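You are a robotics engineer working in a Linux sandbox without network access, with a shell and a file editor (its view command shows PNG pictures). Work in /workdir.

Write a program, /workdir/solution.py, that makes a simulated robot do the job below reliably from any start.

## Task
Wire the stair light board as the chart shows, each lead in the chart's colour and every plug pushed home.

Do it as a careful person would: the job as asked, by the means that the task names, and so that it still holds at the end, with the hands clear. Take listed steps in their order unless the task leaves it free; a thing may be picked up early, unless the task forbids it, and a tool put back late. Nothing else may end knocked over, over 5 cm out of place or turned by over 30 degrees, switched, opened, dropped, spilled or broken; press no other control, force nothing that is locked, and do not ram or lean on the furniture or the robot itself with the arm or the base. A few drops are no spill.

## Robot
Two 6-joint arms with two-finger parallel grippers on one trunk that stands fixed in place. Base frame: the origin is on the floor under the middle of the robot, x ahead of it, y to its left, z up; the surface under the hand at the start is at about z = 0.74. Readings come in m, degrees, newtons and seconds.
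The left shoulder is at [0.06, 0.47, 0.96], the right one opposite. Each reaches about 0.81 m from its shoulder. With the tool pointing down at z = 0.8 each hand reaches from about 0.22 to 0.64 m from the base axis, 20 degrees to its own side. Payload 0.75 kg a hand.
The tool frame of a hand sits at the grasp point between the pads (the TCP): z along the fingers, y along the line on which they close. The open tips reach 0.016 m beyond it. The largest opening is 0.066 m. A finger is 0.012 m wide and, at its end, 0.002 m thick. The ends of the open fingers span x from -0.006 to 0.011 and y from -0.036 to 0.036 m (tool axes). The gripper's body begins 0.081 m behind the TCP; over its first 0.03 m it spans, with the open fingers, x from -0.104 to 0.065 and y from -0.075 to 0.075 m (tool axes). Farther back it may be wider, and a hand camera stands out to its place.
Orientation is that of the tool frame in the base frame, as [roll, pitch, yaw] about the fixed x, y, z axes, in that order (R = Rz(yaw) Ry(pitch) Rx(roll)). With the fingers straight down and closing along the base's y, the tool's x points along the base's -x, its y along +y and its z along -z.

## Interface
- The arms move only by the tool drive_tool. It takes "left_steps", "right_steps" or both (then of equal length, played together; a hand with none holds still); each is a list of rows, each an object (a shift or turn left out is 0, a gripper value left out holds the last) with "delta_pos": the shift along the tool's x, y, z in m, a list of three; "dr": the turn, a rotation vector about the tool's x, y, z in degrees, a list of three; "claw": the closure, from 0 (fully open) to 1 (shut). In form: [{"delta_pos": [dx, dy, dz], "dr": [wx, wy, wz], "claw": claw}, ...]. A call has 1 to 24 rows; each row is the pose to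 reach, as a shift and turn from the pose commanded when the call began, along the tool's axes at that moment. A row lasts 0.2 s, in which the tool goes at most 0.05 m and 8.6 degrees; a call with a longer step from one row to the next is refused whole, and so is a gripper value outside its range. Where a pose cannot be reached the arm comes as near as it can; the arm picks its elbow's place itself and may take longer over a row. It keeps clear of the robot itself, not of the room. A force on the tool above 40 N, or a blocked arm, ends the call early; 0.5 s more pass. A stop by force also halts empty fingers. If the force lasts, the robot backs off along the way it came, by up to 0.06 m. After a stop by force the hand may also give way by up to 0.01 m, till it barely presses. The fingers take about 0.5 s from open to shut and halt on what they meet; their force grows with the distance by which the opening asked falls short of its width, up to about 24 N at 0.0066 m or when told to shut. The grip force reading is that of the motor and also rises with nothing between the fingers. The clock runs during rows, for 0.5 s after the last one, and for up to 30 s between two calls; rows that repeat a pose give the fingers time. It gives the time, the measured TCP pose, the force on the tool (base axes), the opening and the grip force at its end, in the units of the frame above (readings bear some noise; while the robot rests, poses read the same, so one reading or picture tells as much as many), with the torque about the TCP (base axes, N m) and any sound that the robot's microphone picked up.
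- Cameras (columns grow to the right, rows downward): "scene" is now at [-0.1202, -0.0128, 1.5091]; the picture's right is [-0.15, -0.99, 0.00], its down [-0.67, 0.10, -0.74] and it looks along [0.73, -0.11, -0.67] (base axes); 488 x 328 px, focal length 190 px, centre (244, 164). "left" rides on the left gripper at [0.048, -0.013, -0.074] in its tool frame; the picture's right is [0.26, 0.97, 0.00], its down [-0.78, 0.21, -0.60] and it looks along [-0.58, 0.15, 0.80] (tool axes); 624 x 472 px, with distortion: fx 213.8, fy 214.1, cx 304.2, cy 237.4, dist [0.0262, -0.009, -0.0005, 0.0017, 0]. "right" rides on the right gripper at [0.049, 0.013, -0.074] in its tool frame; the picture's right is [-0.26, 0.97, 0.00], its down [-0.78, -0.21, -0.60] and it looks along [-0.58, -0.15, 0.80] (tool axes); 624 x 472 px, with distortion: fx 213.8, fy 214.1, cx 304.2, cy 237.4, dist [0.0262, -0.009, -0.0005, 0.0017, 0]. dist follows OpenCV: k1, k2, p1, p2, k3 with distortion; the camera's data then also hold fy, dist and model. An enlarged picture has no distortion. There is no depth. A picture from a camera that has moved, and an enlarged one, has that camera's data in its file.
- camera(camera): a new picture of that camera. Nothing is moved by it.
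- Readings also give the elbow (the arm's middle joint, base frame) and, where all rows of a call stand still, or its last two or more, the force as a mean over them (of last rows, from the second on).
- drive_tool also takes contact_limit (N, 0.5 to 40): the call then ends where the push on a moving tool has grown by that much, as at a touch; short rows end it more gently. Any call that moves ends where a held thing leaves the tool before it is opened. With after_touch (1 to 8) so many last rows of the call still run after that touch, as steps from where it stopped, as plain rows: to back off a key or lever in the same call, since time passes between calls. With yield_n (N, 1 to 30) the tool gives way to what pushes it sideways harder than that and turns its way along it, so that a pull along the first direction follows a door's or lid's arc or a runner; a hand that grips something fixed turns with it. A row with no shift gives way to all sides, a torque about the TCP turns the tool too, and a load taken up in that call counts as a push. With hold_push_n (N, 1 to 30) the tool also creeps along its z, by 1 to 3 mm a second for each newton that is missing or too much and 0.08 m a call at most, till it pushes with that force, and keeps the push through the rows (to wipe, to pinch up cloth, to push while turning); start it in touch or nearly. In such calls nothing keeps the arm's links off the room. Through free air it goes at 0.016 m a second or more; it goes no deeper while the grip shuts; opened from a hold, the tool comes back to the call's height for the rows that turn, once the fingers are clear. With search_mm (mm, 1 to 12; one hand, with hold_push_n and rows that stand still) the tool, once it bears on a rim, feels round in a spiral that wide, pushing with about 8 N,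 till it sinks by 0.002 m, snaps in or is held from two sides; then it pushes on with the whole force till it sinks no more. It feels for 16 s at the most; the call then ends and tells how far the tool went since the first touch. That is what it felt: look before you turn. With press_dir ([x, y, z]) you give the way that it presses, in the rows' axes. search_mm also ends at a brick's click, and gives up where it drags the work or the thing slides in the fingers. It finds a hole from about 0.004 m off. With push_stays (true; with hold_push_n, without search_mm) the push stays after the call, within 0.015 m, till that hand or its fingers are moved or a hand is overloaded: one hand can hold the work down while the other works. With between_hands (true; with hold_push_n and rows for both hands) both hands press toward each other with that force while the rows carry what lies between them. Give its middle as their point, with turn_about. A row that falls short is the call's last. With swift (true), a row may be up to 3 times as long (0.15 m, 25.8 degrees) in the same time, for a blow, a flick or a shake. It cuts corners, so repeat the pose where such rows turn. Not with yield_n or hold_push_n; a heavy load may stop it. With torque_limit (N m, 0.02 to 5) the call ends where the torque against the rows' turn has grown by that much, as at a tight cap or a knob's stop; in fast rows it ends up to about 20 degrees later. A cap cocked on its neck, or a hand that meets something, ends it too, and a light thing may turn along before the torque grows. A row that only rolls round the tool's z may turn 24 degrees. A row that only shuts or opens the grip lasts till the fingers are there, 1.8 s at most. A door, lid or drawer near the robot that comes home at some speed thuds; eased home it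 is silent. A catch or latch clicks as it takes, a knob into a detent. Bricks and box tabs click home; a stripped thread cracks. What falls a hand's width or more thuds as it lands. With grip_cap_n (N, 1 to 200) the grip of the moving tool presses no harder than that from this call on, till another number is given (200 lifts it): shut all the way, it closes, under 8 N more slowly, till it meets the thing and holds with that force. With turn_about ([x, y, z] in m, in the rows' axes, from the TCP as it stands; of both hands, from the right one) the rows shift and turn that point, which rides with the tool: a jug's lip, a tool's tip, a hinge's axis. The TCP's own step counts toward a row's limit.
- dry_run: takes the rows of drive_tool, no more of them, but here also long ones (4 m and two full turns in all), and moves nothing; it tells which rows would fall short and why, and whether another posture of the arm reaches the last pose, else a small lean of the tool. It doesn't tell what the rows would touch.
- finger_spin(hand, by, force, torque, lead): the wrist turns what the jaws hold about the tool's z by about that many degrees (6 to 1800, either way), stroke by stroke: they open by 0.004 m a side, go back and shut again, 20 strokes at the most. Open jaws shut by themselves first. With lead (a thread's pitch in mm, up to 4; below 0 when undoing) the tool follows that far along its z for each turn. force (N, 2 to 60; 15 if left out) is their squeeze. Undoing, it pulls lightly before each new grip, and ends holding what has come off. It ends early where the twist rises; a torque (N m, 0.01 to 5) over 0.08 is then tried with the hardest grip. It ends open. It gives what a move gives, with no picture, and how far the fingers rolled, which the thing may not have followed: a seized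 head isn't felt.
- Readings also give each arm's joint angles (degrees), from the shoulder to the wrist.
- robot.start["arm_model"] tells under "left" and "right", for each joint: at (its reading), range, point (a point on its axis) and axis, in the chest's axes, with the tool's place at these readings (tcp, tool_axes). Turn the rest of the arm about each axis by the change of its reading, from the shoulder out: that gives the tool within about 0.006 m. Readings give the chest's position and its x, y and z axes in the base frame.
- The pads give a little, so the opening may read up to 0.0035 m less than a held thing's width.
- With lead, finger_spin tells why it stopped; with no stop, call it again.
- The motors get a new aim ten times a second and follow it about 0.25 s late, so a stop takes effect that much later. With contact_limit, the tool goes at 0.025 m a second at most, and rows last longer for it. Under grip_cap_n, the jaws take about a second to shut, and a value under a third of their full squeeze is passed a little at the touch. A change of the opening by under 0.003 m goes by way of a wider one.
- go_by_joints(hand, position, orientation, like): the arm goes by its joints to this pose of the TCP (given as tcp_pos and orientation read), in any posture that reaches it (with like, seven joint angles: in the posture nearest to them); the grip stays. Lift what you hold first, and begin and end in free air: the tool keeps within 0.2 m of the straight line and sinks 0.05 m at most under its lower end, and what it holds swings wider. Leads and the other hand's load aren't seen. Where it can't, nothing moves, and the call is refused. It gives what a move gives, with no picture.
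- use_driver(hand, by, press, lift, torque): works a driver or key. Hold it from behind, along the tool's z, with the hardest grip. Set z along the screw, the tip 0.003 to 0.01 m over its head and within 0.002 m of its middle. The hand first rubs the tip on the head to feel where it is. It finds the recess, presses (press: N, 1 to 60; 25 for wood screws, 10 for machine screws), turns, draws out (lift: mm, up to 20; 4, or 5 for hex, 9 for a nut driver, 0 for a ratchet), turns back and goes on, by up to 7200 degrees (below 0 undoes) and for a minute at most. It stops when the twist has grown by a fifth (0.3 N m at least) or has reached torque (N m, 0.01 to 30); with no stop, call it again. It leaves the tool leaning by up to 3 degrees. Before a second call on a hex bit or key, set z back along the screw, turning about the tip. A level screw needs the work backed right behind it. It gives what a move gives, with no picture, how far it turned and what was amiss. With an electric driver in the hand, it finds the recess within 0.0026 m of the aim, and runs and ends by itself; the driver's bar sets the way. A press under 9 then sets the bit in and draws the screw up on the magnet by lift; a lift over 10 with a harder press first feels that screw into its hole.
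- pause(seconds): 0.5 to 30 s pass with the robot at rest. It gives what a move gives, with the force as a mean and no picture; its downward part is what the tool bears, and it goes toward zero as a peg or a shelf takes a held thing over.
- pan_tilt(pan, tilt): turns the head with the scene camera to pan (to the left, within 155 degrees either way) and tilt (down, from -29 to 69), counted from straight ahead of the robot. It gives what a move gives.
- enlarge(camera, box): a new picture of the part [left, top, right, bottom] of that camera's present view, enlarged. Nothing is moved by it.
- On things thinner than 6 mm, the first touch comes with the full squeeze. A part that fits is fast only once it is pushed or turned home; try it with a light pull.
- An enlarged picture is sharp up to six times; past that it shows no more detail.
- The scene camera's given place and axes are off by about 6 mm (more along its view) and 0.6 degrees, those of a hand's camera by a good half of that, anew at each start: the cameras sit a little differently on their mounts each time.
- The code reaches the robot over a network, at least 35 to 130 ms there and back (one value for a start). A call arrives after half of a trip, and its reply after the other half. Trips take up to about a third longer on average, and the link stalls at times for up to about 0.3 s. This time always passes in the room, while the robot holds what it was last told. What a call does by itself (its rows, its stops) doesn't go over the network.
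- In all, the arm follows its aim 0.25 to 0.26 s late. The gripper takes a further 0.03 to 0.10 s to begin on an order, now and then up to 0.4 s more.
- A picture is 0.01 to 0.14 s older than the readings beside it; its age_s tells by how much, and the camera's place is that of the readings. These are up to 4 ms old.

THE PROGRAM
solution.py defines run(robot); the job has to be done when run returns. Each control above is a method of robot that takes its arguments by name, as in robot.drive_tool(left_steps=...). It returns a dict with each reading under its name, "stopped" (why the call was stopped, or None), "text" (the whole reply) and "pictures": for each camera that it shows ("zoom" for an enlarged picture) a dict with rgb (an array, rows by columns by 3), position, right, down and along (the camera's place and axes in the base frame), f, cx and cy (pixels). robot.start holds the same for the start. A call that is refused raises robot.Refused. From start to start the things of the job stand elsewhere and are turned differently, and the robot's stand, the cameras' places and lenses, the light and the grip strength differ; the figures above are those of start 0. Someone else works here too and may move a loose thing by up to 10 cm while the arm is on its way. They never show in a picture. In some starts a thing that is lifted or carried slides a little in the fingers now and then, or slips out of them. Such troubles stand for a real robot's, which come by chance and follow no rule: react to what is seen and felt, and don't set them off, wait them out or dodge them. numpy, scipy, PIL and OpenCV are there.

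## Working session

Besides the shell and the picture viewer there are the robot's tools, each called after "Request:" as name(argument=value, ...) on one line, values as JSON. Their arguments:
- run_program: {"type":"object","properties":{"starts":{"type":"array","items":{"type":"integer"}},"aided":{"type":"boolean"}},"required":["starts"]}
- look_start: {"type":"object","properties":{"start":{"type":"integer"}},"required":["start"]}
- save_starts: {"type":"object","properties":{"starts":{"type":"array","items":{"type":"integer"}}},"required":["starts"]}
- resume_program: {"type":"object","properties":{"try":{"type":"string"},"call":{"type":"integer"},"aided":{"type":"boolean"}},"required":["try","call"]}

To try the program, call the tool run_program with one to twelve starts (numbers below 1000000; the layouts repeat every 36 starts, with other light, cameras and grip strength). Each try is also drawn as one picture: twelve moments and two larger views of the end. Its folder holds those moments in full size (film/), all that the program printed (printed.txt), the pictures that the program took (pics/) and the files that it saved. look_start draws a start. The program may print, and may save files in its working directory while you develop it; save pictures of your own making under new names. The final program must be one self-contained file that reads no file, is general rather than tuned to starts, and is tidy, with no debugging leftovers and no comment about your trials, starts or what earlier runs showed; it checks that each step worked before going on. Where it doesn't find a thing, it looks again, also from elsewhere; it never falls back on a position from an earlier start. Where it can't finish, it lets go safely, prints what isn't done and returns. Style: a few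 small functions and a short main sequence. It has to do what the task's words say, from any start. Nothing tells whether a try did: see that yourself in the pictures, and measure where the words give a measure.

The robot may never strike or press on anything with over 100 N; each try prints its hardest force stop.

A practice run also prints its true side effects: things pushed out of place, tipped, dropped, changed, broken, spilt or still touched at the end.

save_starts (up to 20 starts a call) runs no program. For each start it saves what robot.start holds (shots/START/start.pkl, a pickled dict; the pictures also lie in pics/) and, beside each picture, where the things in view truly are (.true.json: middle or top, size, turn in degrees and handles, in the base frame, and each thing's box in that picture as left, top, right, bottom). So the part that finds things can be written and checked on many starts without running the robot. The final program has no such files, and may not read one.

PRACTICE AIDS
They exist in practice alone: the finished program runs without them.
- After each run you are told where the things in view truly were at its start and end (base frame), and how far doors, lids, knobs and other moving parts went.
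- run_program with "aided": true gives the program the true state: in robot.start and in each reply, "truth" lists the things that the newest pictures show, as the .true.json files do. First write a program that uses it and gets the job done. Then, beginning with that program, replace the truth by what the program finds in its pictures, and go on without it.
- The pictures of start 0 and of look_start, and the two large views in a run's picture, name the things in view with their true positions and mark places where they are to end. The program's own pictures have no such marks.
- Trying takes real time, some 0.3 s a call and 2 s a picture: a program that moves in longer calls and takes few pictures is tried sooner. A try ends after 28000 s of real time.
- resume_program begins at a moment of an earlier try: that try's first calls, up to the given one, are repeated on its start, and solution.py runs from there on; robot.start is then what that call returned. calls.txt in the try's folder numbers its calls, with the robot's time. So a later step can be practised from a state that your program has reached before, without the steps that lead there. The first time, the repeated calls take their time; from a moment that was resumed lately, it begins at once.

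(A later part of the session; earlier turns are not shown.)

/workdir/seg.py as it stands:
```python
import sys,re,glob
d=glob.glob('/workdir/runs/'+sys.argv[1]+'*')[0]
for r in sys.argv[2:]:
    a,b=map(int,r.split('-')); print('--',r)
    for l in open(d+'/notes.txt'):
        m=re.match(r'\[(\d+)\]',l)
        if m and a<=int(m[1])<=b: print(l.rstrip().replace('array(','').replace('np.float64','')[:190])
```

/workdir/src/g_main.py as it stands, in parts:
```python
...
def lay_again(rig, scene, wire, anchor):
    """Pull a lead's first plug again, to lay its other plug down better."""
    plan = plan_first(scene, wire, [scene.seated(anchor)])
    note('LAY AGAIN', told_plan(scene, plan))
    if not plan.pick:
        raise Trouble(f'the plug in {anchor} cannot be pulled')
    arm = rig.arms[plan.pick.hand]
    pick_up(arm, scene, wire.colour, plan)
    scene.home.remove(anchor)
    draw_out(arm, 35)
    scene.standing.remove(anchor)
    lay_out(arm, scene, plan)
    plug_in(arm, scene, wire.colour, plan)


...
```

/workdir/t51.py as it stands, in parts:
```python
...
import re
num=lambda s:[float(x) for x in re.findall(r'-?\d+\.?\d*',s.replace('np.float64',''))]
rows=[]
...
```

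```bash
cd /workdir && sed 's/array(//g; s/np.float64//g' runs/029_start17/notes.txt | cut -c1-150
```

```text
[0] snap 5 loose 7 standing 7 home t 578.0
[0] LANDED ([19.3, 91.1,  6. ]), (194.5), (93.0))
[0] LAY AGAIN 7.8 right [0.441 0.001 0.792] th35 g90 (0.1) -> supply N b40 sw-30 (7.6) L[118. -25.]
[3] standing [0.2 0.3] 0.73 0.72 gap -0.2 TRUE d[-94. -43.   6.] z0.782 tilt 90/2
[5] at grasp [0.8 0.4 0.2]
[6] gripped 0.0107 [ 5.6 -0.  13.9] th 35 piv [4.5 0.6]
[7] pull 2 [-0.5 -0.2  0.1] [2.3, 3.1, -10.2]
[8] pull 5 [-1.  -0.4  0.5] [5.6, 7.5, -13.7]
[9] pull 8 [-1.  -0.4  0.5] [3.7, 6.0, -15.0]
[10] pull 11 [-1.  -0.3  0.9] [3.8, 5.9, -15.4]
[11] pull 14 [-0.8 -0.   1.1] [10.6, 13.6, -15.7]
[12] pull 17 [-0.9  0.1  1.6] [5.9, 9.5, -19.5]
[13] pull 20 [-0.8 -0.1  1.7] [6.3, 8.3, -22.1]
[14] pull 23 [-0.6 -0.1  2.1] [9.5, 11.5, -22.0]
[15] pull 26 [-0.7  0.3  2.3] [5.2, 6.7, -24.3]
[16] pull 29 [-0.6  0.6  3.1] [7.5, 10.3, -25.5]
[17] pull 32 [0.1 1.3 4.5] [10.1, 13.6, -25.8]
[18] pull 35 [1.1 2.8 7.1] [7.1, 10.7, -27.2]
[18] TROUBLE the plug does not come out
[19] HEARD pop
[19] pull 2 [0.7 0.5 7.1] [-1.5, -1.9, -4.7]
[20] pull 5 [ 0.7  0.6 12.4] [1.8, 2.3, -6.0]
[20] PUT DOWN 10.5 right [ 0.516 -0.055  0.783] th70 g8 (3.8)
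[31] board 0.78 0.0 
[34] snap 8 loose 3 standing 3 home t 628.1
[34] PLAN 8.0 right [ 0.508 -0.06   0.783] th70 g0 (0.6) -> supply N b50 sw-15 (6.9) L[118. -25.]
[38] locate [-3.4  0.7  3.2] [ 0.96 -0.1  -0.25] 0.82 TRUE d[-64. -88.  -4.] z0.789 tilt 0/75
[42] at grasp [0.5 0.3 0.2]
[43] gripped 0.0104 [ 5.9  0.  14.1] th 50 piv [ 4.9 -0.5]
[46] hang ([[]], 'mate side', (0.5), 'trail', (-100.0))
[49] held [ 3.9 -0.8 14.2] th 50 piv [ 3.4 -1.9] [0.87, 0.85, 0.85] TRUE d[-89.  24.  34.] z0.782 tilt 90/1
[49] socket [ 0.5  0.5 -0.8] 1.0 tip [ 0.3  1.  13.9]
[51] over [0.5 0.8 1.7] [-0.8 -0.6 -0. ]
[52] set in [ 0.1  1.6 -0.8] TRUE d[-100.   23.   20.] z0.782 tilt 90/1
[53] set in [ 0.2  1.5 -1. ] TRUE d[-99.  22.  19.] z0.782 tilt 90/1
[54] set in [-0.7 -0.  -3.1] TRUE d[-101.   20.   17.] z0.782 tilt 90/0
[54] stood [-0.7 -0.  -3.1] 0.0
[55] push 1 [-1.  -0.3 25.6] 6.8 [-5.0, -7.6, 7.4] TRUE d[-90. -56.  13.] z0.783 tilt 83/0
[56] push 4 [-0.7  0.1 24.5] 7.9 [-4.9, -8.1, 13.0] TRUE d[-89. -56.  12.] z0.783 tilt 83/0
[57] HEARD snap
[57] push 8 [-0.3  0.7 20.3] 12.1 [-2.1, -3.9, 11.2] TRUE d[-88. -54.   8.] z0.782 tilt 90/0
[58] pushed True 13.6
[62] standing [-0.5 -0.5] 0.73 0.7 gap 0.0 TRUE d[-88. -55.   6.] z0.782 tilt 90/2
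[67] board 0.79 0.0 
[70] snap 8 loose 4 standing 4 home t 698.7
[70] LANDED ([151.9,  13.3,   6. ]), (164.9), (10.0))
[70] PLAN 5.3 right [ 0.539 -0.062  0.783] th90 g16 (3.2) -> lamp N b55 sw0 (0.7)
[73] locate [ 0.7 -0.5 -2.3] [ 0.14 -0.99 -0.02] 0.81 TRUE d[-31. -94.  -9.] z0.789 tilt 0/89
[80] at grasp [ 0.1 -1.2 -1.6]
[81] gripped 0.0108 [ 7.6  0.  14.2] th 90 piv [ 5.1 -3.7]
[84] held [ 6.8 -0.9 14.4] th 89 piv [ 4.3 -3.9] [0.96, 0.96, 0.96] TRUE d[-105.  -52.   25.] z0.782 tilt 90/35
[84] socket [ 0.   0.5 -0.7] 1.0 tip [ 0.1 -2.7  9.8]
[88] over [-0.1  0.4  1.4] [-0.6 -0.8 -0. ]
[89] set in [ 0.4  0.6 -1. ] TRUE d[-105.  -48.   15.] z0.782 tilt 90/35
[90] set in [ 0.6  1.4 -1.7] TRUE d[-105.  -48.   14.] z0.782 tilt 90/34
[91] set in [ 0.6  1.2 -1.7] TRUE d[-105.  -48.   14.] z0.782 tilt 90/34
[98] vaulted 0.9
[99] held [ 2.6 -0.8 14.4] th 53 piv [ 2.5 -3. ] [0.84, 0.23, 0.82, 0.57, 0.52, 0.52] TRUE d[-115.  -60.   13.] z0.782 tilt 90/2
[99] stood [ 1.   1.6 -7.5] 2.0
[100] push 1 [ 0.5  1.  23.8] 7.7 [-4.5, -7.8, 7.4] TRUE d[-114.  -60.   13.] z0.782 tilt 90/1
[101] push 4 [ 0.3  1.  23.5] 8.0 [-4.5, -5.4, 9.4] TRUE d[-115.  -59.   12.] z0.782 tilt 90/1
[102] push 8 [ 0.4  1.  20. ] 11.5 [-1.7, -1.1, 11.0] TRUE d[-115.  -60.    9.] z0.782 tilt 90/1
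[103] HEARD snap
[103] push 11 [ 0.4  1.  18.1] 13.4 [-1.2, -2.4, 16.1] TRUE d[-114.  -59.    7.] z0.782 tilt 90/1
[104] pushed True 13.4
[108] standing [-0.5 -0.6] 0.75 0.63 gap -0.1 TRUE d[-115.  -60.    6.] z0.782 tilt 90/4
[113] board 0.81 0.0 
[116] snap 7 loose 5 standing 5 home t 754.4
```

```bash
cd /workdir && sed -i 's/draw_out(arm, 35)/draw_out(arm, 50)/' src/g_main.py && python3 t40.py 026 | cut -c1-210; python3 seg.py 026_start27 190-249 | cut -c1-140
```

```text
26_start11:139 1st supply N b40 sw30 ag -0.2 g th70 -2.2 h y-0.7 th63 4.2 -3.3 s0.87 [27.0, 26.0, 2.0, 2.0] ['False 0.5', 'True 14.2']
26_start11:229 2nd lamp N b40 sw30 ag -0.0 g th90 -1.3 h y-0.9 th90 5.0 -2.1 s0.91 [24.0, 22.0] ['T:the blue plug has slipped in the']
26_start11:623 2nd lamp L b55 sw30 ag 0.2 g th60 0.2 h y-0.6 th46 5.9 -0.4 s0.78 [10.0, 5.0] ['True 14.4']
26_start17:97 2nd upstairs 1 b55 sw15 ag 0.8 g th100 -0.9 h y-0.0 th92 2.0 -2.2 s0.72 [] ['T:the yellow plug was not made out']
26_start20:98 2nd fuse IN b40 sw-45 ag -0.3 g th70 -2.8 h y0.4 th69 5.3 -2.2 s0.88 [13.0, 8.0] ['True 13.9']
26_start20:150 1st supply N b40 sw30 ag -0.6 g th70 -1.4 h y0.5 th69 4.1 -2.5 s0.73 [5.0, 2.0, 3.0, 4.0] ['False -0.3', 'False -0.6', 'False -1.0', 'T:the blue plug did not go into su']
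26_start20:232 1st supply N b35 sw30 ag 0.8 g th70 -2.8 h y0.3 th69 4.8 -2.8 s0.92 [10.0, 5.0, 7.0] ['False -0.8', 'True 12.7']
26_start26:219 1st fuse IN b50 sw0 ag -0.1 g th70 -0.1 h y-0.0 th70 5.0 -0.8 s0.91 [1.0, 2.0, 1.0, 1.0] ['False 0.5', 'False 0.3', 'False 1.6', 'True 14.4']
26_start27:59 1st fuse IN b40 sw-30 ag 0.0 g th70 -0.4 h y0.3 th70 4.9 -0.9 s1.00 [11.0, 9.0] ['True 14.5']
26_start27:195 2nd lamp N b40 sw30 ag -0.3 g th70 -2.9 h y0.7 th64 4.0 -4.4 s0.80 [8.0, 9.0, 11.0, 12.0] ['False 0.3', 'T:the blue plug did not go into la']
26_start27:548 2nd fuse OUT b55 sw-30 ag 0.3 g th90 0.4 h y1.5 th90 5.3 0.1 s0.78 [34.0, 1.0] ['False 9.1']
26_start31:406 1st upstairs COM b35 sw-15 ag 0.5 g th70 -1.6 h y-0.2 th70 3.7 -2.4 s0.95 [12.0, 9.0] ['True 15.5']
26_start31:544 2nd downstairs COM b55 sw-30 ag 0.7 g th70 1.2 h y-0.5 th75 6.2 1.5 s0.76 [6.0, 4.0] ['False 0.8', 'True 14.8']
26_start35:336 2nd lamp N b55 sw15 ag -0.4 g th100 -0.8 h y-1.7 th99 3.3 -1.7 s0.96 [54.0, 55.0, 49.0, 61.0] ['T:the blue plug did not go into la']
26_start9:242 2nd supply L b45 sw15 ag -0.1 g th70 -1.4 h y-1.8 th70 3.7 -2.4 s0.92 [] []
92 107
piv [('-3.5', '0.83'), ('-2.4', '0.72'), ('-2.0', '0.94'), ('-1.4', '0.94'), ('-0.8', '0.89'), ('0.4', '0.82')]
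gpiv [('-2.6', '0.78'), ('-1.8', '0.94'), ('-1.3', '0.83'), ('-0.8', '0.89'), ('-0.1', '0.83'), ('0.9', '0.88')]
dpiv [('-1.6', '0.89'), ('-1.1', '0.83'), ('-0.8', '0.78'), ('-0.6', '0.94'), ('-0.3', '0.89'), ('0.4', '0.82')]
ag [('-0.8', '0.94'), ('-0.3', '0.78'), ('-0.0', '0.78'), ('0.2', '0.89'), ('0.5', '0.94'), ('1.0', '0.82')]
share [('0.7', '0.67'), ('0.9', '0.89'), ('0.9', '0.94'), ('0.9', '0.83'), ('1.0', '0.89'), ('1.0', '0.94')]
th [('55.9', '0.94'), ('70.0', '0.72'), ('70.0', '0.78'), ('73.9', '0.94'), ('81.1', '1.00'), ('92.4', '0.76')]
-- 190-249
[190] locate [ 1.3 -1.1 -0.5] [ 0.91 -0.42 -0.  ] 0.95 TRUE d[160. -16.  -8.] z0.789 tilt 0/90
[194] at grasp [ 0.5 -1.2 -0.3]
[195] gripped 0.0108 [ 5.5  0.  14.7] th 70 piv [ 4.2 -2.9]
[198] held [ 4.2  0.7 16.2] th 64 piv [ 4.  -4.4] [0.76, 0.37, 0.69, 0.32, 0.61, 0.36, 0.8] TRUE d[   5. -107.   18.] z0.789 tilt 0/24
[198] socket [ 0.3  0.7 -0.2] 1.0 tip [2.  2.9 8.3]
[199] over [-0.2  0.4  2.7] [ 0.1 -1.  -0. ]
[200] set in [-0.9  1.3 -1.9] TRUE d[   1. -108.    9.] z0.789 tilt 0/24
[201] set in [-0.8  1.2 -2.5] TRUE d[   1. -108.    8.] z0.789 tilt 0/24
[207] vaulted -0.1
[208] held [ 1.7  0.8 17.3] th 32 piv [ 5.3 -4.3] [0.64, 0.64, 0.64, 0.58, 0.56, 0.58, 0.7] TRUE d[   3. -119.    8.] z0.789 tilt 0/8
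[208] stood [-0.4  4.7 -4.3] 8.0
[209] pull 0 [-0.5 -0.8  3.8] [4.4, 4.1, -4.9]
[210] pull 4 [ 0.9  0.4 11.9] [-0.9, -0.5, -6.5]
[211] pull 10 [ 2.   1.2 24.1] [1.2, 1.5, -6.4]
[213] held [ 1.2  0.5 17.8] th 32 piv [ 5.5 -5. ] [0.82, 0.82, 0.8] TRUE d[   5. -122.   26.] z0.789 tilt 0/8
[213] socket [-0.2 -0.  -0.1] 1.0 tip [ 2.3  1.8 13.9]
[214] over [-0.1 -1.4  2.8] [ 0.3  0.9 -0. ]
[215] set in [-0.9 -1.4 -0.7] TRUE d[   2. -125.   12.] z0.789 tilt 0/8
[216] set in [-0.4  1.7 -0.9] TRUE d[   2. -122.   12.] z0.789 tilt 0/8
[217] set in [-0.4  4.1 -1.3] TRUE d[   2. -120.   11.] z0.789 tilt 0/9
[217] stood [-0.4  4.1 -1.3] 9.0
[218] pull 0 [ 0.3 -0.1  5. ] [4.7, 5.0, -6.2]
[219] pull 4 [ 0.8 -0.3 11.7] [-0.1, -0.1, -6.6]
[220] pull 10 [ 3.6  3.3 24.8] [-0.9, -0.9, -5.0]
[222] held [ 0.8  0.6 16.1] th 53 piv [ 2.1 -5.5] [0.75, 0.74, 0.73, 0.66, 0.73, 0.33, 0.76] TRUE d[   5. -125.   27.] z0.789 tilt 0/13
[222] socket [ 0.1 -0.  -0. ] 1.0 tip [  0.7 -10.6  15.7]
[224] over [0.2 0.9 2.3] [-0.1 -1.  -0. ]
[225] set in [2.7 2.5 0.9] TRUE d[   6. -112.   13.] z0.789 tilt 0/12
[226] set in [2.3 2.1 0.7] TRUE d[   5. -112.   13.] z0.789 tilt 0/12
[227] set in [2.2 2.1 0.6] TRUE d[   5. -112.   13.] z0.789 tilt 0/12
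[231] vaulted -2.5
[232] held [-4.1  0.6 10.8] th 28 piv [-2.9 -5.9] [0.86, 0.44, 0.84, 0.49, 0.46, 0.38] TRUE d[   5. -123.   12.] z0.789 tilt 0/11
[232] stood [ 1.3  3.  -0.5] 11.0
[233] push 1 [ 1.5  0.8 25.5] 0.4 [-4.4, -7.3, 2.5] TRUE d[   4. -119.   12.] z0.789 tilt 0/6
[234] push 4 [ 1.6  1.7 25.4] 0.6 [-4.0, -6.0, 10.3] TRUE d[   4. -119.   12.] z0.789 tilt 0/5
[235] held [-3.9  0.6 10.2] th 29 piv [-3.3 -5.5] [0.86, 0.84, 0.84] TRUE d[   6. -119.   12.] z0.789 tilt 0/5
[235] pushed False 0.3
[236] pull 0 [ 0.8 -1.2  4.2] [3.6, 4.6, -5.9]
[237] pull 4 [ 1.2 -0.1 11.1] [-0.6, 0.3, -6.5]
[238] pull 10 [ 1.5  1.5 22.7] [1.2, 1.9, -6.1]
[241] held [-3.8  0.7  9.9] th 29 piv [-3.6 -5.2] [0.78, 0.73, 0.73] TRUE d[   6. -126.   24.] z0.789 tilt 0/11
[241] socket [0.  0.5 0.2] 1.0 tip [ 1.7 -1.1 12. ]
[244] over [-0.8 -0.9  3. ] [-0.2  1.  -0. ]
[245] set in [ 0.8 -0.6 -0.2] TRUE d[   4. -126.   12.] z0.789 tilt 0/11
[246] set in [ 0.9 -0.3 -0.3] TRUE d[   4. -125.   12.] z0.789 tilt 0/11
[247] set in [ 1.2  4.7 -0.4] TRUE d[   4. -120.   12.] z0.789 tilt 0/12
[247] stood [ 1.2  4.7 -0.4] 12.0
[248] pull 0 [-0.6  0.   4.9] [6.0, 4.1, -5.9]
[249] pull 4 [ 0.6  0.4 12.2] [-0.4, 0.2, -6.9]
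[249] TROUBLE the blue plug did not go into lamp N
```

```bash
cd /workdir && ls && wc -l src/*.py && cat build.py && cat src/g_main.py src/x_lim.py
```

```text
brief.sh
build.py
cal_res.pkl
dev.py
e1.py
e2.py
ed1.py
ed2.py
ed3.py
ed4.py
ed5.py
ed6.py
ed7.py
heldset.py
mont.py
odd.sh
old
pics
prep.sh
runs
seg.py
shots
show.py
solution.py
src
start0
sub.py
t1.py
t10.py
t11.py
t12.py
t13.py
t14.py
t15.py
t16.py
t17.py
t18.py
t19.py
t2.py
t20.py
t21.py
t22.py
t22b.py
t23.py
t24.py
t25.py
t26.py
t27.py
t28.py
t3.py
t30.py
t31.py
t32.py
t33.py
t34.py
t35.py
t36.py
t37.py
t38.py
t39.py
t4.py
t40.py
t41.py
t42.py
t43.py
t44.py
t45.py
t46.py
t47.py
t48.py
t49.py
t5.py
t50.py
t51.py
t52.py
t6.py
t7.py
t8.py
t9.py
tools_sheet.py
v
wall.py
  166 src/a_head.py
  262 src/b_vision.py
  247 src/c_arm.py
  258 src/d_scene.py
  246 src/e_plan.py
  363 src/f_work.py
  152 src/g_main.py
   17 src/x_drag.py
   40 src/x_flop.py
    1 src/x_lim.py
    6 src/x_step.py
    7 src/x_swing.py
   72 src/z_dev.py
 1837 total
import sys,glob,base64,zlib,re
parts=[open(f).read() for f in sorted(glob.glob('src/[a-h]_*.py'))]
args=sys.argv[1:]
if args and args[0]=='final':
    src='\n'.join(parts); src=re.sub(r'(?m)^ *(note|snap)\(.*\n','',src); src=re.sub(r'\n{4,}','\n\n\n',src)
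else:
    src='\n'.join(parts)+open('src/z_dev.py').read()
    for a in args:
        if a.endswith('.pkl'): src+='\nSNAP=%r\n'%base64.b64encode(zlib.compress(open(a,'rb').read())).decode()
        else: src+=open(a).read()
compile(src,'solution.py','exec'); open('solution.py','w').write(src)

# ---------------------------------------------------------------- the job

def fetch(rig, scene, wire, plan):
    """Move a plug that lies badly to a better place."""
    note('FETCH', told_plan(scene, plan))
    arm = rig.arms[plan.pick.hand]
    pick_up(arm, scene, wire.colour, plan)
    if not scene.anchor(wire):
        draw_clear(arm, scene, wire.colour)
    put_down(arm, scene, wire)
    let_go(arm)


def first_plug(rig, scene, wire):
    if not scene.lying(wire.colour):
        search(rig, scene, [np.array([0.48, scene.board[1, 3] + y, TABLE_Z]) for y in (0.35, 0, -0.35)])
    plugs = scene.lying(wire.colour)
    plan = best(plan_first(scene, wire, lead) for lead in leads_of(plugs))
    note('PLAN', told_plan(scene, plan))
    if plan.cost > HOPELESS:
        plan = plan_any(scene, plugs)
        if not plan.pick:
            raise Trouble(f'no {wire.colour} lead is within reach')
        return fetch(rig, scene, wire, plan)
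    scene.strangers[wire] = [plug for plug in plugs if not side_by_side(plug, plan.plug)]
    arm = rig.arms[plan.pick.hand]
    pick_up(arm, scene, wire.colour, plan)
    draw_clear(arm, scene, wire.colour)
    lay_out(arm, scene, plan)
    plug_in(arm, scene, wire.colour, plan)


def lay_again(rig, scene, wire, anchor):
    """Pull a lead's first plug again, to lay its other plug down better."""
    plan = plan_first(scene, wire, [scene.seated(anchor)])
    note('LAY AGAIN', told_plan(scene, plan))
    if not plan.pick:
        raise Trouble(f'the plug in {anchor} cannot be pulled')
    arm = rig.arms[plan.pick.hand]
    pick_up(arm, scene, wire.colour, plan)
    scene.home.remove(anchor)
    draw_out(arm, 50)
    scene.standing.remove(anchor)
    lay_out(arm, scene, plan)
    plug_in(arm, scene, wire.colour, plan)


def free_end(scene, wire, anchor):
    """The loose plug of the lead that is plugged in here: it is near, it lies anew and it has no twin."""
    plugs = scene.lying(wire.colour)
    near = [plug for plug in plugs if norm(plug.middle - scene.socket(anchor)) < TETHER
            and all(norm(plug.middle - other.middle) > 0.008 for other in scene.strangers[wire])]
    return min(near, default=None, key=lambda plug: norm(plug.middle - scene.socket(anchor))
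               + 0.1 * sum(side_by_side(plug, other) for other in plugs))


def second_plug(rig, scene, wire, anchor):
    if not free_end(scene, wire, anchor):
        search(rig, scene, [scene.socket(anchor)])
    plug = free_end(scene, wire, anchor)
    note('LANDED', plug and (mm(plug.moved(inv(scene.board)).middle), mm(norm(plug.middle - scene.socket(anchor))), np.degrees(azimuth_of(plug.moved(inv(scene.board)).way)).round()))
    way_out = plan_any(scene, [plug] if plug else [])
    if way_out.cost > RISKY + 5 * scene.layings or len(scene.setbacks) > 3:
        scene.setbacks, scene.layings = [], scene.layings + 1
        return lay_again(rig, scene, wire, anchor)
    plan = plan_into(scene, plug, openings(scene, set(wire.ends) - {anchor}), scene.obstacles(plug), anchor)
    note('PLAN', told_plan(scene, plan))
    if plan.cost > HOPELESS or plan.pick.cost > max(RISKY, way_out.cost + 5):
        return fetch(rig, scene, wire, way_out)
    arm = rig.arms[plan.pick.hand]
    pick_up(arm, scene, wire.colour, plan, anchor)
    carry_low(arm, scene, plan.seat.q, over_socket(arm, scene, plan), anchor)
    plug_in(arm, scene, wire.colour, plan)


def press(rig, scene, wire, socket):
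    """Take hold of a plug that stands in its socket and push it home."""
    plan = plan_any(scene, [scene.seated(socket)])
    note('PRESS', told_plan(scene, plan))
    if not plan.pick:
        raise Trouble(f'the plug in {socket} cannot be reached')
    arm = rig.arms[plan.pick.hand]
    pick_up(arm, scene, wire.colour, plan)
    if not finish(arm, scene, wire.colour, socket, scene.socket(socket), 0.002):
        raise Trouble(f'the plug in {socket} did not go home')


def next_step(rig, scene, wire):
    half_in = [end for end in wire.ends if end in scene.standing and end not in scene.home]
    if half_in:
        press(rig, scene, wire, half_in[0])
    elif scene.anchor(wire):
        second_plug(rig, scene, wire, scene.anchor(wire))
    else:
        first_plug(rig, scene, wire)


def withdraw(arm, scene, wire):
    """Get the hand empty and out of the way, whatever has happened."""
    if arm.held and arm.reading('width') > 0.002:
        with suppress(Trouble):
            draw_out(arm)
            put_down(arm, scene, wire)
    for _ in range(3):
        with suppress(Trouble):
            if arm.held:
                let_go(arm)
    park(arm)


def lay_wire(rig, scene, wire):
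    """Work on one wire, looking the table over after each step, till both its plugs are home."""
    scene.setbacks, scene.layings = [], 0
    for _ in range(10):
        if scene.home.issuperset(wire.ends):
            return
        snap(rig, scene)
        try:
            next_step(rig, scene, wire)
        except Trouble as trouble:
            print(f'{wire.colour} lead: {trouble}')
            note('TROUBLE', trouble)
            scene.setbacks.append(scene.trying)
        for arm in rig.arms.values():
            withdraw(arm, scene, wire)
        survey(rig, scene)


def set_up(rig):
    """Move the arms out of view, calibrate on the board, read the chart and find the leads."""
    for arm in rig.arms.values():
        park(arm)
    board = calibrate(rig, find_board(rig))
    for arm in rig.arms.values():
        park(arm)
    scene = Scene(board, *read_chart(rig, board))
    survey(rig, scene)
    return scene


def run(robot):
    rig = Rig(robot)
    try:
        scene = set_up(rig)
    except Trouble as trouble:
        print(f'Nothing is wired: {trouble}.')
        return
    for wire in scene.wires * 2:
        lay_wire(rig, scene, wire)
    missing = [socket for socket in SOCKETS if socket not in scene.home]
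    print(f'Not done: no plug is home in {", ".join(missing)}.' if missing else 'All the leads are plugged home.')
MAXTROUBLE, MAXCALLS = 7, 1000
```

```bash
cd /workdir && cat src/f_work.py
```

```text
# ---------------------------------------------------------------- picking up and carrying


def column(hand, q):
    """The joint angles that lift the hand straight up from these, over all that stands on the table."""
    pose = forward(hand, q)
    x, y, z = apply(pose, PAD)
    return [joints_near(hand, q, pose[:3, :3], PAD, np.array([x, y, max(z, height)])) for height in (0.88, 0.98)]


def joints_for(hand, q, pose):
    return joints_near(hand, q, pose[:3, :3], PAD, apply(pose, PAD))


def backed_off(pose, distance):
    return shifted(pose, -distance * pose[:3, 2])


def go_to(arm, goal):
    """Bring the hand to these joint angles: up, across and down."""
    arm.travel([*column(arm.hand, arm.joints()), *column(arm.hand, goal)[::-1], goal], 0.045)


def park(arm):
    """Rise and go to the parking place by the joints, which also makes the command exact again after a stop."""
    for _ in range(3):
        with suppress(Trouble):
            if apply(arm.pose(), PAD)[2] < 0.95:
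                arm.travel(column(arm.hand, arm.joints()), 0.045)
            if not np.allclose(arm.command + arm.offsets, PARKED):
                arm.swing(PARKED)


def search(rig, scene, centres):
    """Look for loose plugs from above these places, with the hands' cameras."""
    obstacles = scene.obstacles(Plug(np.zeros(3), UP))
    for arm, centre in itertools.product(rig.arms.values(), centres):
        toward = bearing(arm.hand, centre)
        pose = hand_pose(np.r_[centre[:2], 1.02] - 0.06 * level(toward), toward, 0.3)
        q = joints_for(arm.hand, np.clip(inverse(arm.hand, pose), JOINT_LOW + 0.1, JOINT_HIGH - 0.1), pose)
        reached = forward(arm.hand, q)
        if norm(reached[:3, 3] - pose[:3, 3]) < 0.02 and crowding(arm.hand, reached, obstacles) < 1:
            go_to(arm, inverse(arm.hand, backed_off(reached, 0.01)))
            add_loose(arm.look(centre, 0.2), scene)
            park(arm)


def hover(arm, scene, plug, grasp):
    scene.trying = (arm.hand, grasp.q)
    pose = backed_off(grasp_pose(scene, plug, grasp.across, grasp.angle)[0], 0.03)
    go_to(arm, joints_for(arm.hand, grasp.q, pose))


def rest_height(way):
    """How high over its floor the middle of a plug is that lies flat or, held up by its cable, on its front."""
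    return RADIUS * norm(way[:2]) + BODY / 2 * abs(way[2])


def see_standing(arm, scene, colour, place):
    """A plug in its socket, as the hand's camera shows it, and the gap between the two."""
    hole = np.r_[place[:2], scene.board[2, 3]]
    view = arm.look(hole + BODY / 2 * UP, 0.036)
    hole, rim = fit_socket(view, hole, 0.003)

    def prior(fit):
        return [*(fit.middle + BODY / 2 * fit.way - hole)[:2] / 0.0003, *fit.way[:2] / 0.03]

    fit, share = max((fit_plug(view, colour, Plug(hole + (BODY / 2 + gap) * UP, -UP), prior)
                      for gap in (0, 0.004, 0.008)), key=lambda result: result[1])
    note('standing', mm(hole - place)[:2], round(rim, 2), round(share, 2), 'gap', mm((fit.middle - hole)[2] - BODY / 2), truth_gap(arm.rig, fit))
    if min(share, rim) < 0.45:
        raise Trouble(f'the {colour} plug was not made out in its socket')
    return fit, (fit.middle - hole)[2] - BODY / 2


def locate(arm, scene, colour, plug):
    """A plug on the table or in a socket, as the hand's camera shows it."""
    if stands(plug):
        return see_standing(arm, scene, colour, plug.middle)[0]
    view = arm.look(plug.middle, 0.036)
    floor = plug.middle[2] - rest_height(plug.way)

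    def prior(fit):
        return 2 * np.arcsinh([(fit.middle[2] - floor - rest_height(fit.way)) / 0.0015, max(0, fit.way[2]) / 0.03])

    fit, share = fit_plug(view, colour, plug, prior)
    if share < 0.93:
        seen = [other for other in loose_plugs(view, scene, colour) if norm(other.middle - plug.middle) < 0.025]
        ways = [(guess, unit(sign * level(azimuth_of(guess.way)) - dip * UP))
                for guess in (fit, *seen) for sign in (1, -1) for dip in (0, 0.3, 0.6)]
        guesses = [Plug(view.on_level(view.project(guess.middle), floor + rest_height(way)), way) for guess, way in ways]
        fit, share = max([(fit, share)] + [fit_plug(view, colour, guess, prior) for guess in guesses],
                         key=lambda result: result[1])
    note('locate', mm(fit.middle - plug.middle), fit.way.round(2), round(share, 2), truth_gap(arm.rig, fit))
    if share < 0.55:
        raise Trouble(f'the {colour} plug is not where it was seen')
    return fit


def check_hold(arm):
    if not 0.008 < arm.reading('width') < 0.0135:
        raise Trouble(f'the {arm.hand} hand does not hold the plug')


def close_on(arm, scene, plug, grasp):
    """Close in on a plug from a hover and grip it."""
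    pose = grasp_pose(scene, plug, grasp.across, grasp.angle)[0]
    arm.settle(pose[:3, :3], PAD, apply(backed_off(pose, 0.014), PAD), 0.002, 0.004)
    arm.settle(pose[:3, :3], PAD, apply(pose, PAD), 0.0015, 0.0012)
    miss = apply(arm.pose(), PAD) - apply(pose, PAD)
    note('at grasp', mm([miss @ plug.way, miss @ pose[:3, 1], miss @ grasp.across]))
    if abs(miss @ plug.way) > 0.0045 or abs(miss @ pose[:3, 1]) > 0.003 or miss @ grasp.across < -0.003:
        raise Trouble('the fingers did not get round the plug')
    arm.grip(0)
    held = plug.moved(inv(arm.pose()))
    arm.held, arm.freshly_held = Plug(held.middle * [1, 0, 1], unit(held.way * [1, 0, 1])), True
    note('gripped', arm.reading('width'), told(arm.held))
    check_hold(arm)


def pick_up(arm, scene, colour, plan, anchor=None):
    """Look at the plan's plug from near by, choose the grasp anew and take the plug."""
    plug, pick = plan.plug, plan.pick
    arm.grip(GAP)
    for leave_to_change in (10, 10, 0.25):
        hover(arm, scene, plug, pick)
        plug, before = locate(arm, scene, colour, plug), pick
        scene.loose = [(c, plug if c == colour and norm(p.middle - plug.middle) < 0.025 else p) for c, p in scene.loose]
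        options = [grasp._replace(cost=grasp.cost + 0.5 * (norm(grasp.q - before.q) > 0.1))
                   for grasp in picks(scene, arm.hand, plug, scene.obstacles(plug), ANY_ANGLE)
                   if norm(grasp.q - before.q) < leave_to_change]
        pick = (pair_up(scene, plug, options, plan.socket, [plan.seat], anchor) if plan.seat
                else best(Plan(grasp.cost, plug, grasp) for grasp in options)).pick
        if not pick:
            raise Trouble(f'the fingers cannot get at the {colour} plug')
        if norm(pick.q - before.q) < 0.25:
            return close_on(arm, scene, plug, pick)


def carry(arm, goal, places, turned, pace):
    """Take the pads through some places, the hand having made these parts of its turn to the goal's axes."""
    here, path = arm.joints(), []
    for place, part in zip(places, turned):
        q = here + part * (goal - here)
        path.append(joints_near(arm.hand, q, forward(arm.hand, q)[:3, :3], PAD, place))
    arm.travel(path, pace)


def draw_clear(arm, scene, colour):
    """A cable that lies against the board may be caught under its edge: draw it away before lifting it."""
    held = arm.held.moved(arm.pose())
    cable = np.array([plug.middle - back * plug.way for plug in scene.lying(colour) if side_by_side(plug, held)
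                      for back in np.linspace(0.03, 0.12, 10)]).reshape(-1, 3)
    against = np.all(np.abs(apply(inv(scene.board), cable)[:, :2]) < BOARD_HALF + 0.012, axis=1)
    if held.middle[2] < BOARD_Z - 0.01 and against.any():
        away = np.sign(apply(inv(scene.board), held.middle)[0]) * scene.board[:3, 0]
        note('DRAW CLEAR')
        carry(arm, arm.joints(), apply(arm.pose(), PAD) + 0.025 * UP + np.outer([0.015, 0.08, 0.16], away), [0] * 3, 0.02)


def over_socket(arm, scene, plan):
    """Where the pads are when the pin is a little over the socket."""
    return scene.socket(plan.socket) + 0.022 * UP + forward(arm.hand, plan.seat.q)[:3, :3] @ (PAD - arm.held.tip)


def lay_out(arm, scene, plan):
    """Lift the lead clear, let its hanging plug come to rest and touch down, and lay it out toward the socket."""
    start, end = apply(arm.pose(), PAD), over_socket(arm, scene, plan)
    spot = touch_down(scene, plan.socket, plan.seat, plan.trail)
    lifted, high = (np.r_[place[:2], 1.125] for place in (start, spot))
    carry(arm, plan.seat.q, [(start + lifted) / 2, lifted, (lifted + high) / 2, high], [0, 0, 0.5, 1], 0.035)
    arm.rig.call('pause', seconds=4.5)
    check_hold(arm)
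    note('hang', hang(arm, scene, plan))
    parts = np.linspace(0, 1, 7)[:, None]
    carry(arm, plan.seat.q, spot + (end - spot) * parts ** [1, 1, 1.5], np.ones(len(parts)), 0.022)


def carry_low(arm, scene, goal, end, anchor):
    """Carry a plug to a place over the things on the board, as high as its cable allows."""
    places = np.linspace(apply(arm.pose(), PAD), end, 5)
    spans = norm((places - scene.socket(anchor))[:, :2], axis=1) if anchor else 0
    places[:, 2] = scene.board[2, 3] + np.clip(0.03 + np.sqrt(np.maximum(0.135 ** 2 - spans ** 2, 0)), 0.065, 0.11)
    carry(arm, goal, [*places, end], [0, 0.15, 0.4, 0.7, 1, 1], 0.025)


def let_go(arm):
    arm.relax()
    arm.grip(GAP)
    arm.held = None
    arm.travel([joints_for(arm.hand, arm.joints(), backed_off(arm.pose(), 0.05))], 0.025)


def put_down(arm, scene, wire):
    """Lower the held plug onto a free place where it can be picked up well."""
    plan = plan_rest(scene, arm, wire)
    note('PUT DOWN', told_plan(scene, plan))
    if plan.pick:
        pose = grasp_pose(scene, plan.plug, plan.pick.across, plan.pick.angle)[0]
        lowest = min(apply(pose, arm.held.tip)[2] - 0.002, apply(pose, arm.held.middle)[2] - RADIUS)
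        place = apply(pose, PAD) + max(0.001, scene.floor(plan.plug.middle) + 0.001 - lowest) * UP
        carry_low(arm, scene, plan.pick.q, place + 0.01 * UP, scene.anchor(wire))
        arm.settle(pose[:3, :3], PAD, place, 0.01, 0.002)


# ---------------------------------------------------------------- plugging in

def pivot_of(held):
    """The point of a held plug's axis that lies between the pads."""
    return held.middle + ((PAD - held.middle) @ held.way) * held.way


def swivelled(held, way, slide=0.0):
    pivot = pivot_of(held)
    return Plug(pivot + ((held.middle - pivot) @ held.way + slide) * way, way)


def see_held(arm, colour, hole, *guesses):
    """Measure how the plug sits between the fingers: as was thought, as one of the guesses, or slipped."""
    check_hold(arm)
    plug = arm.held.moved(arm.pose())
    view = arm.look([plug.middle - 0.025 * plug.way, plug.tip, hole], 0.012)
    tool = arm.pose_in(view)

    def fit_from(guess, play, handicap):
        def prior(fit):
            held = fit.moved(inv(tool))
            return [held.middle[1] / 0.001, held.way[1] / 0.02, np.cross(guess.way, held.way)[1] / play,
                    np.cross(guess.way, held.middle - guess.middle)[1] / 0.0006]

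        fit, share = fit_plug(view, colour, guess.moved(tool), prior, tool)
        return share - handicap, fit.moved(inv(tool))

    fits = [fit_from(swivelled(guess, guess.way, slide), 0.012 if arm.freshly_held else 0.04, 5 * abs(slide))
            for guess in (arm.held, *guesses) for slide in (0, 0.004, -0.004)]
    if max(share for share, _ in fits) < 0.77:
        fits += [fit_from(swivelled(arm.held, about(1, angle) @ UP, slide), 0.06, 0.08)
                 for slide in (0.004, -0.003, -0.01) for angle in np.radians(range(25, 131, 15))]
    share, held = max(fits, key=lambda result: result[0])
    note('held', told(held), [round(float(f[0]), 2) for f in fits[:6]] + [round(float(share), 2)] * (len(fits) > 6), truth_gap(arm.rig, held.moved(tool)))
    if share < 0.5:
        raise Trouble(f'the {colour} plug was not made out between the fingers')
    arm.held, arm.freshly_held = held, False
    return view


def line_up(arm, colour, hole, axes):
    """Look at the pin and the socket together; gives the socket's place as the camera has it."""
    arm.settle(axes, arm.held.tip, hole + 0.011 * UP, 0.005, 0.005)
    seen, share = fit_socket(see_held(arm, colour, hole), hole)
    note('socket', mm(seen - hole), round(share, 2), 'tip', mm(apply(arm.pose(), arm.held.tip) - seen))
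    if share < 0.3:
        raise Trouble('the socket is not where it was seen')
    pivot = pivot_of(arm.held)
    if (not 0.025 < norm(arm.held.tip - pivot) < 0.042 or norm(pivot - PAD) > 0.008
            or angle_between(axes @ arm.held.way, -UP) > 1):
        raise Trouble(f'the {colour} plug has slipped in the fingers')
    return seen


def depth_in(arm, hole):
    return hole[2] - apply(arm.pose(), arm.held.tip)[2]


def off_centre(arm, hole):
    return norm((apply(arm.pose(), arm.held.tip) - hole)[:2])


def set_in(arm, hole, axes):
    """Lower the pin onto the socket's rim and slide it on the way it slants, so that it drops into the mouth."""
    ahead = unit((axes @ arm.held.way - 0.15 * axes[:, 2]) * [1, 1, 0])
    arm.settle(axes, arm.held.tip, hole - 0.0012 * ahead + 0.003 * UP, 0.0011, 0.003)
    note('over', mm(apply(arm.pose(), arm.held.tip) - hole), ahead.round(1))
    for along in (-0.0012, 0, 0.0015):
        if depth_in(arm, hole) < 0.0025:
            arm.steer(axes, arm.held.tip, hole + along * ahead - 0.003 * UP, touching=True)
            note('set in', mm(apply(arm.pose(), arm.held.tip) - hole), truth_gap(arm.rig, arm.held.moved(arm.pose())))


def stand_up(arm, hole, axes):
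    """With the pin in the socket's mouth, let the plug pivot upright in a light grip."""
    pivot, pointing = pivot_of(arm.held), axes @ arm.held.way
    length, outward = norm(arm.held.tip - pivot), -unit(pointing * [1, 1, 0])
    slant = angle_between(pointing, -UP)
    arm.grip(0, force=7)
    for slant in np.linspace(slant, 0.04, 2 + int(slant / 0.13))[1:]:
        place = hole + (length - 0.0035) * (np.cos(slant) * UP + np.sin(slant) * outward)
        place[2] = min(place[2], apply(arm.pose(), pivot)[2] + 0.001)
        arm.steer(axes, pivot, place, touching=True)
    if (apply(arm.pose(), pivot) - place) @ outward > 0.002:
        arm.steer(axes, pivot, place, touching=True)
    arm.grip(0)
    note('vaulted', mm((apply(arm.pose(), pivot) - hole) @ outward))


def push_home(arm, hole):
    """Push the held plug straight down, harder and harder, till it snaps in; tells whether it did."""
    pivot, axes = pivot_of(arm.held), arm.pose()[:3, :3]
    axes = turn(0.6 * np.cross(axes @ arm.held.way, -UP)) @ axes
    arm.rig.snapped = False
    for force in (1, 4, 8, 11, 14, 17, 20, 23):
        place = apply(arm.pose(), pivot)
        aside = (hole - place) * [1, 1, 0]
        place += aside * max(0, 1 - 0.0005 / max(norm(aside), 1e-6))
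        arm.bear(axes, pivot, place - 0.0035 * UP, force)
        note('push', force, mm(apply(arm.pose(), pivot) - hole), mm(depth_in(arm, hole)), arm.reading('force'), truth_gap(arm.rig, arm.held.moved(arm.pose())))
        if arm.rig.snapped:
            arm.bear(axes, pivot, apply(arm.pose(), pivot) - 0.001 * UP, max(force, 12) + 3)
        grounded = apply(arm.pose(), FINGERS)[:, 2].min() < hole[2] + 0.0005
        if arm.rig.snapped or grounded or (force > 1 and depth_in(arm, hole) < 0.003):
            break
    return arm.rig.snapped


def draw_out(arm, most=14):
    """Draw the held plug straight up out of the socket, pulling harder and harder, up to this force."""
    pose = arm.pose()
    for force in range(2, most + 1, 3):
        with suppress(Trouble):
            arm.bear(pose[:3, :3], PAD, np.r_[apply(pose, PAD)[:2], apply(arm.pose(), PAD)[2] + 0.003], -force)
        note('pull', force, mm(arm.pose()[:3, 3] - pose[:3, 3]), arm.reading('force'))
        if arm.pose()[2, 3] > pose[2, 3] + 0.012:
            return
    raise Trouble('the plug does not come out')


def finish(arm, scene, colour, socket, hole, tolerance):
    """Push a plug whose pin is in the socket home, let go and look at it; tells whether it was left there."""
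    scene.standing.add(socket)
    snapped = push_home(arm, hole)
    if not snapped or depth_in(arm, hole) < PIN - 0.003:
        see_held(arm, colour, hole)
    note('pushed', snapped, mm(depth_in(arm, hole)))
    if depth_in(arm, hole) < 0.007:
        scene.standing.remove(socket)
        return False
    gap = 0 if snapped and depth_in(arm, hole) > PIN - 0.003 else PIN - depth_in(arm, hole)
    let_go(arm)
    with suppress(Trouble):
        gap = see_standing(arm, scene, colour, hole)[1]
    if gap < tolerance:
        scene.home.add(socket)
    return True


def plug_in(arm, scene, colour, plan):
    hole, axes = scene.socket(plan.socket), forward(arm.hand, plan.seat.q)[:3, :3]
    scene.trying = (arm.hand, plan.seat.q)
    for _ in range(4):
        hole = line_up(arm, colour, hole, axes)
        set_in(arm, hole, axes)
        if off_centre(arm, hole) < 0.004 and angle_between(axes @ arm.held.way, -UP) > 0.14:
            stand_up(arm, hole, axes)
            way = unit((apply(inv(arm.pose()), hole - 0.004 * UP) - pivot_of(arm.held)) * [1, 0, 1])
            slanting, arm.held = arm.held, swivelled(arm.held, way, -0.002)
            see_held(arm, colour, hole, slanting)
        note('stood', mm(arm.held.moved(arm.pose()).tip - hole), np.degrees(angle_between(arm.held.moved(arm.pose()).way, -UP)).round())
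        upright = angle_between(arm.pose()[:3, :3] @ arm.held.way, -UP) < 0.25
        if upright and off_centre(arm, hole) < 0.004 and finish(arm, scene, colour, plan.socket, hole, 0.001):
            return
        draw_out(arm)
    raise Trouble(f'the {colour} plug did not go into {plan.socket}')
```

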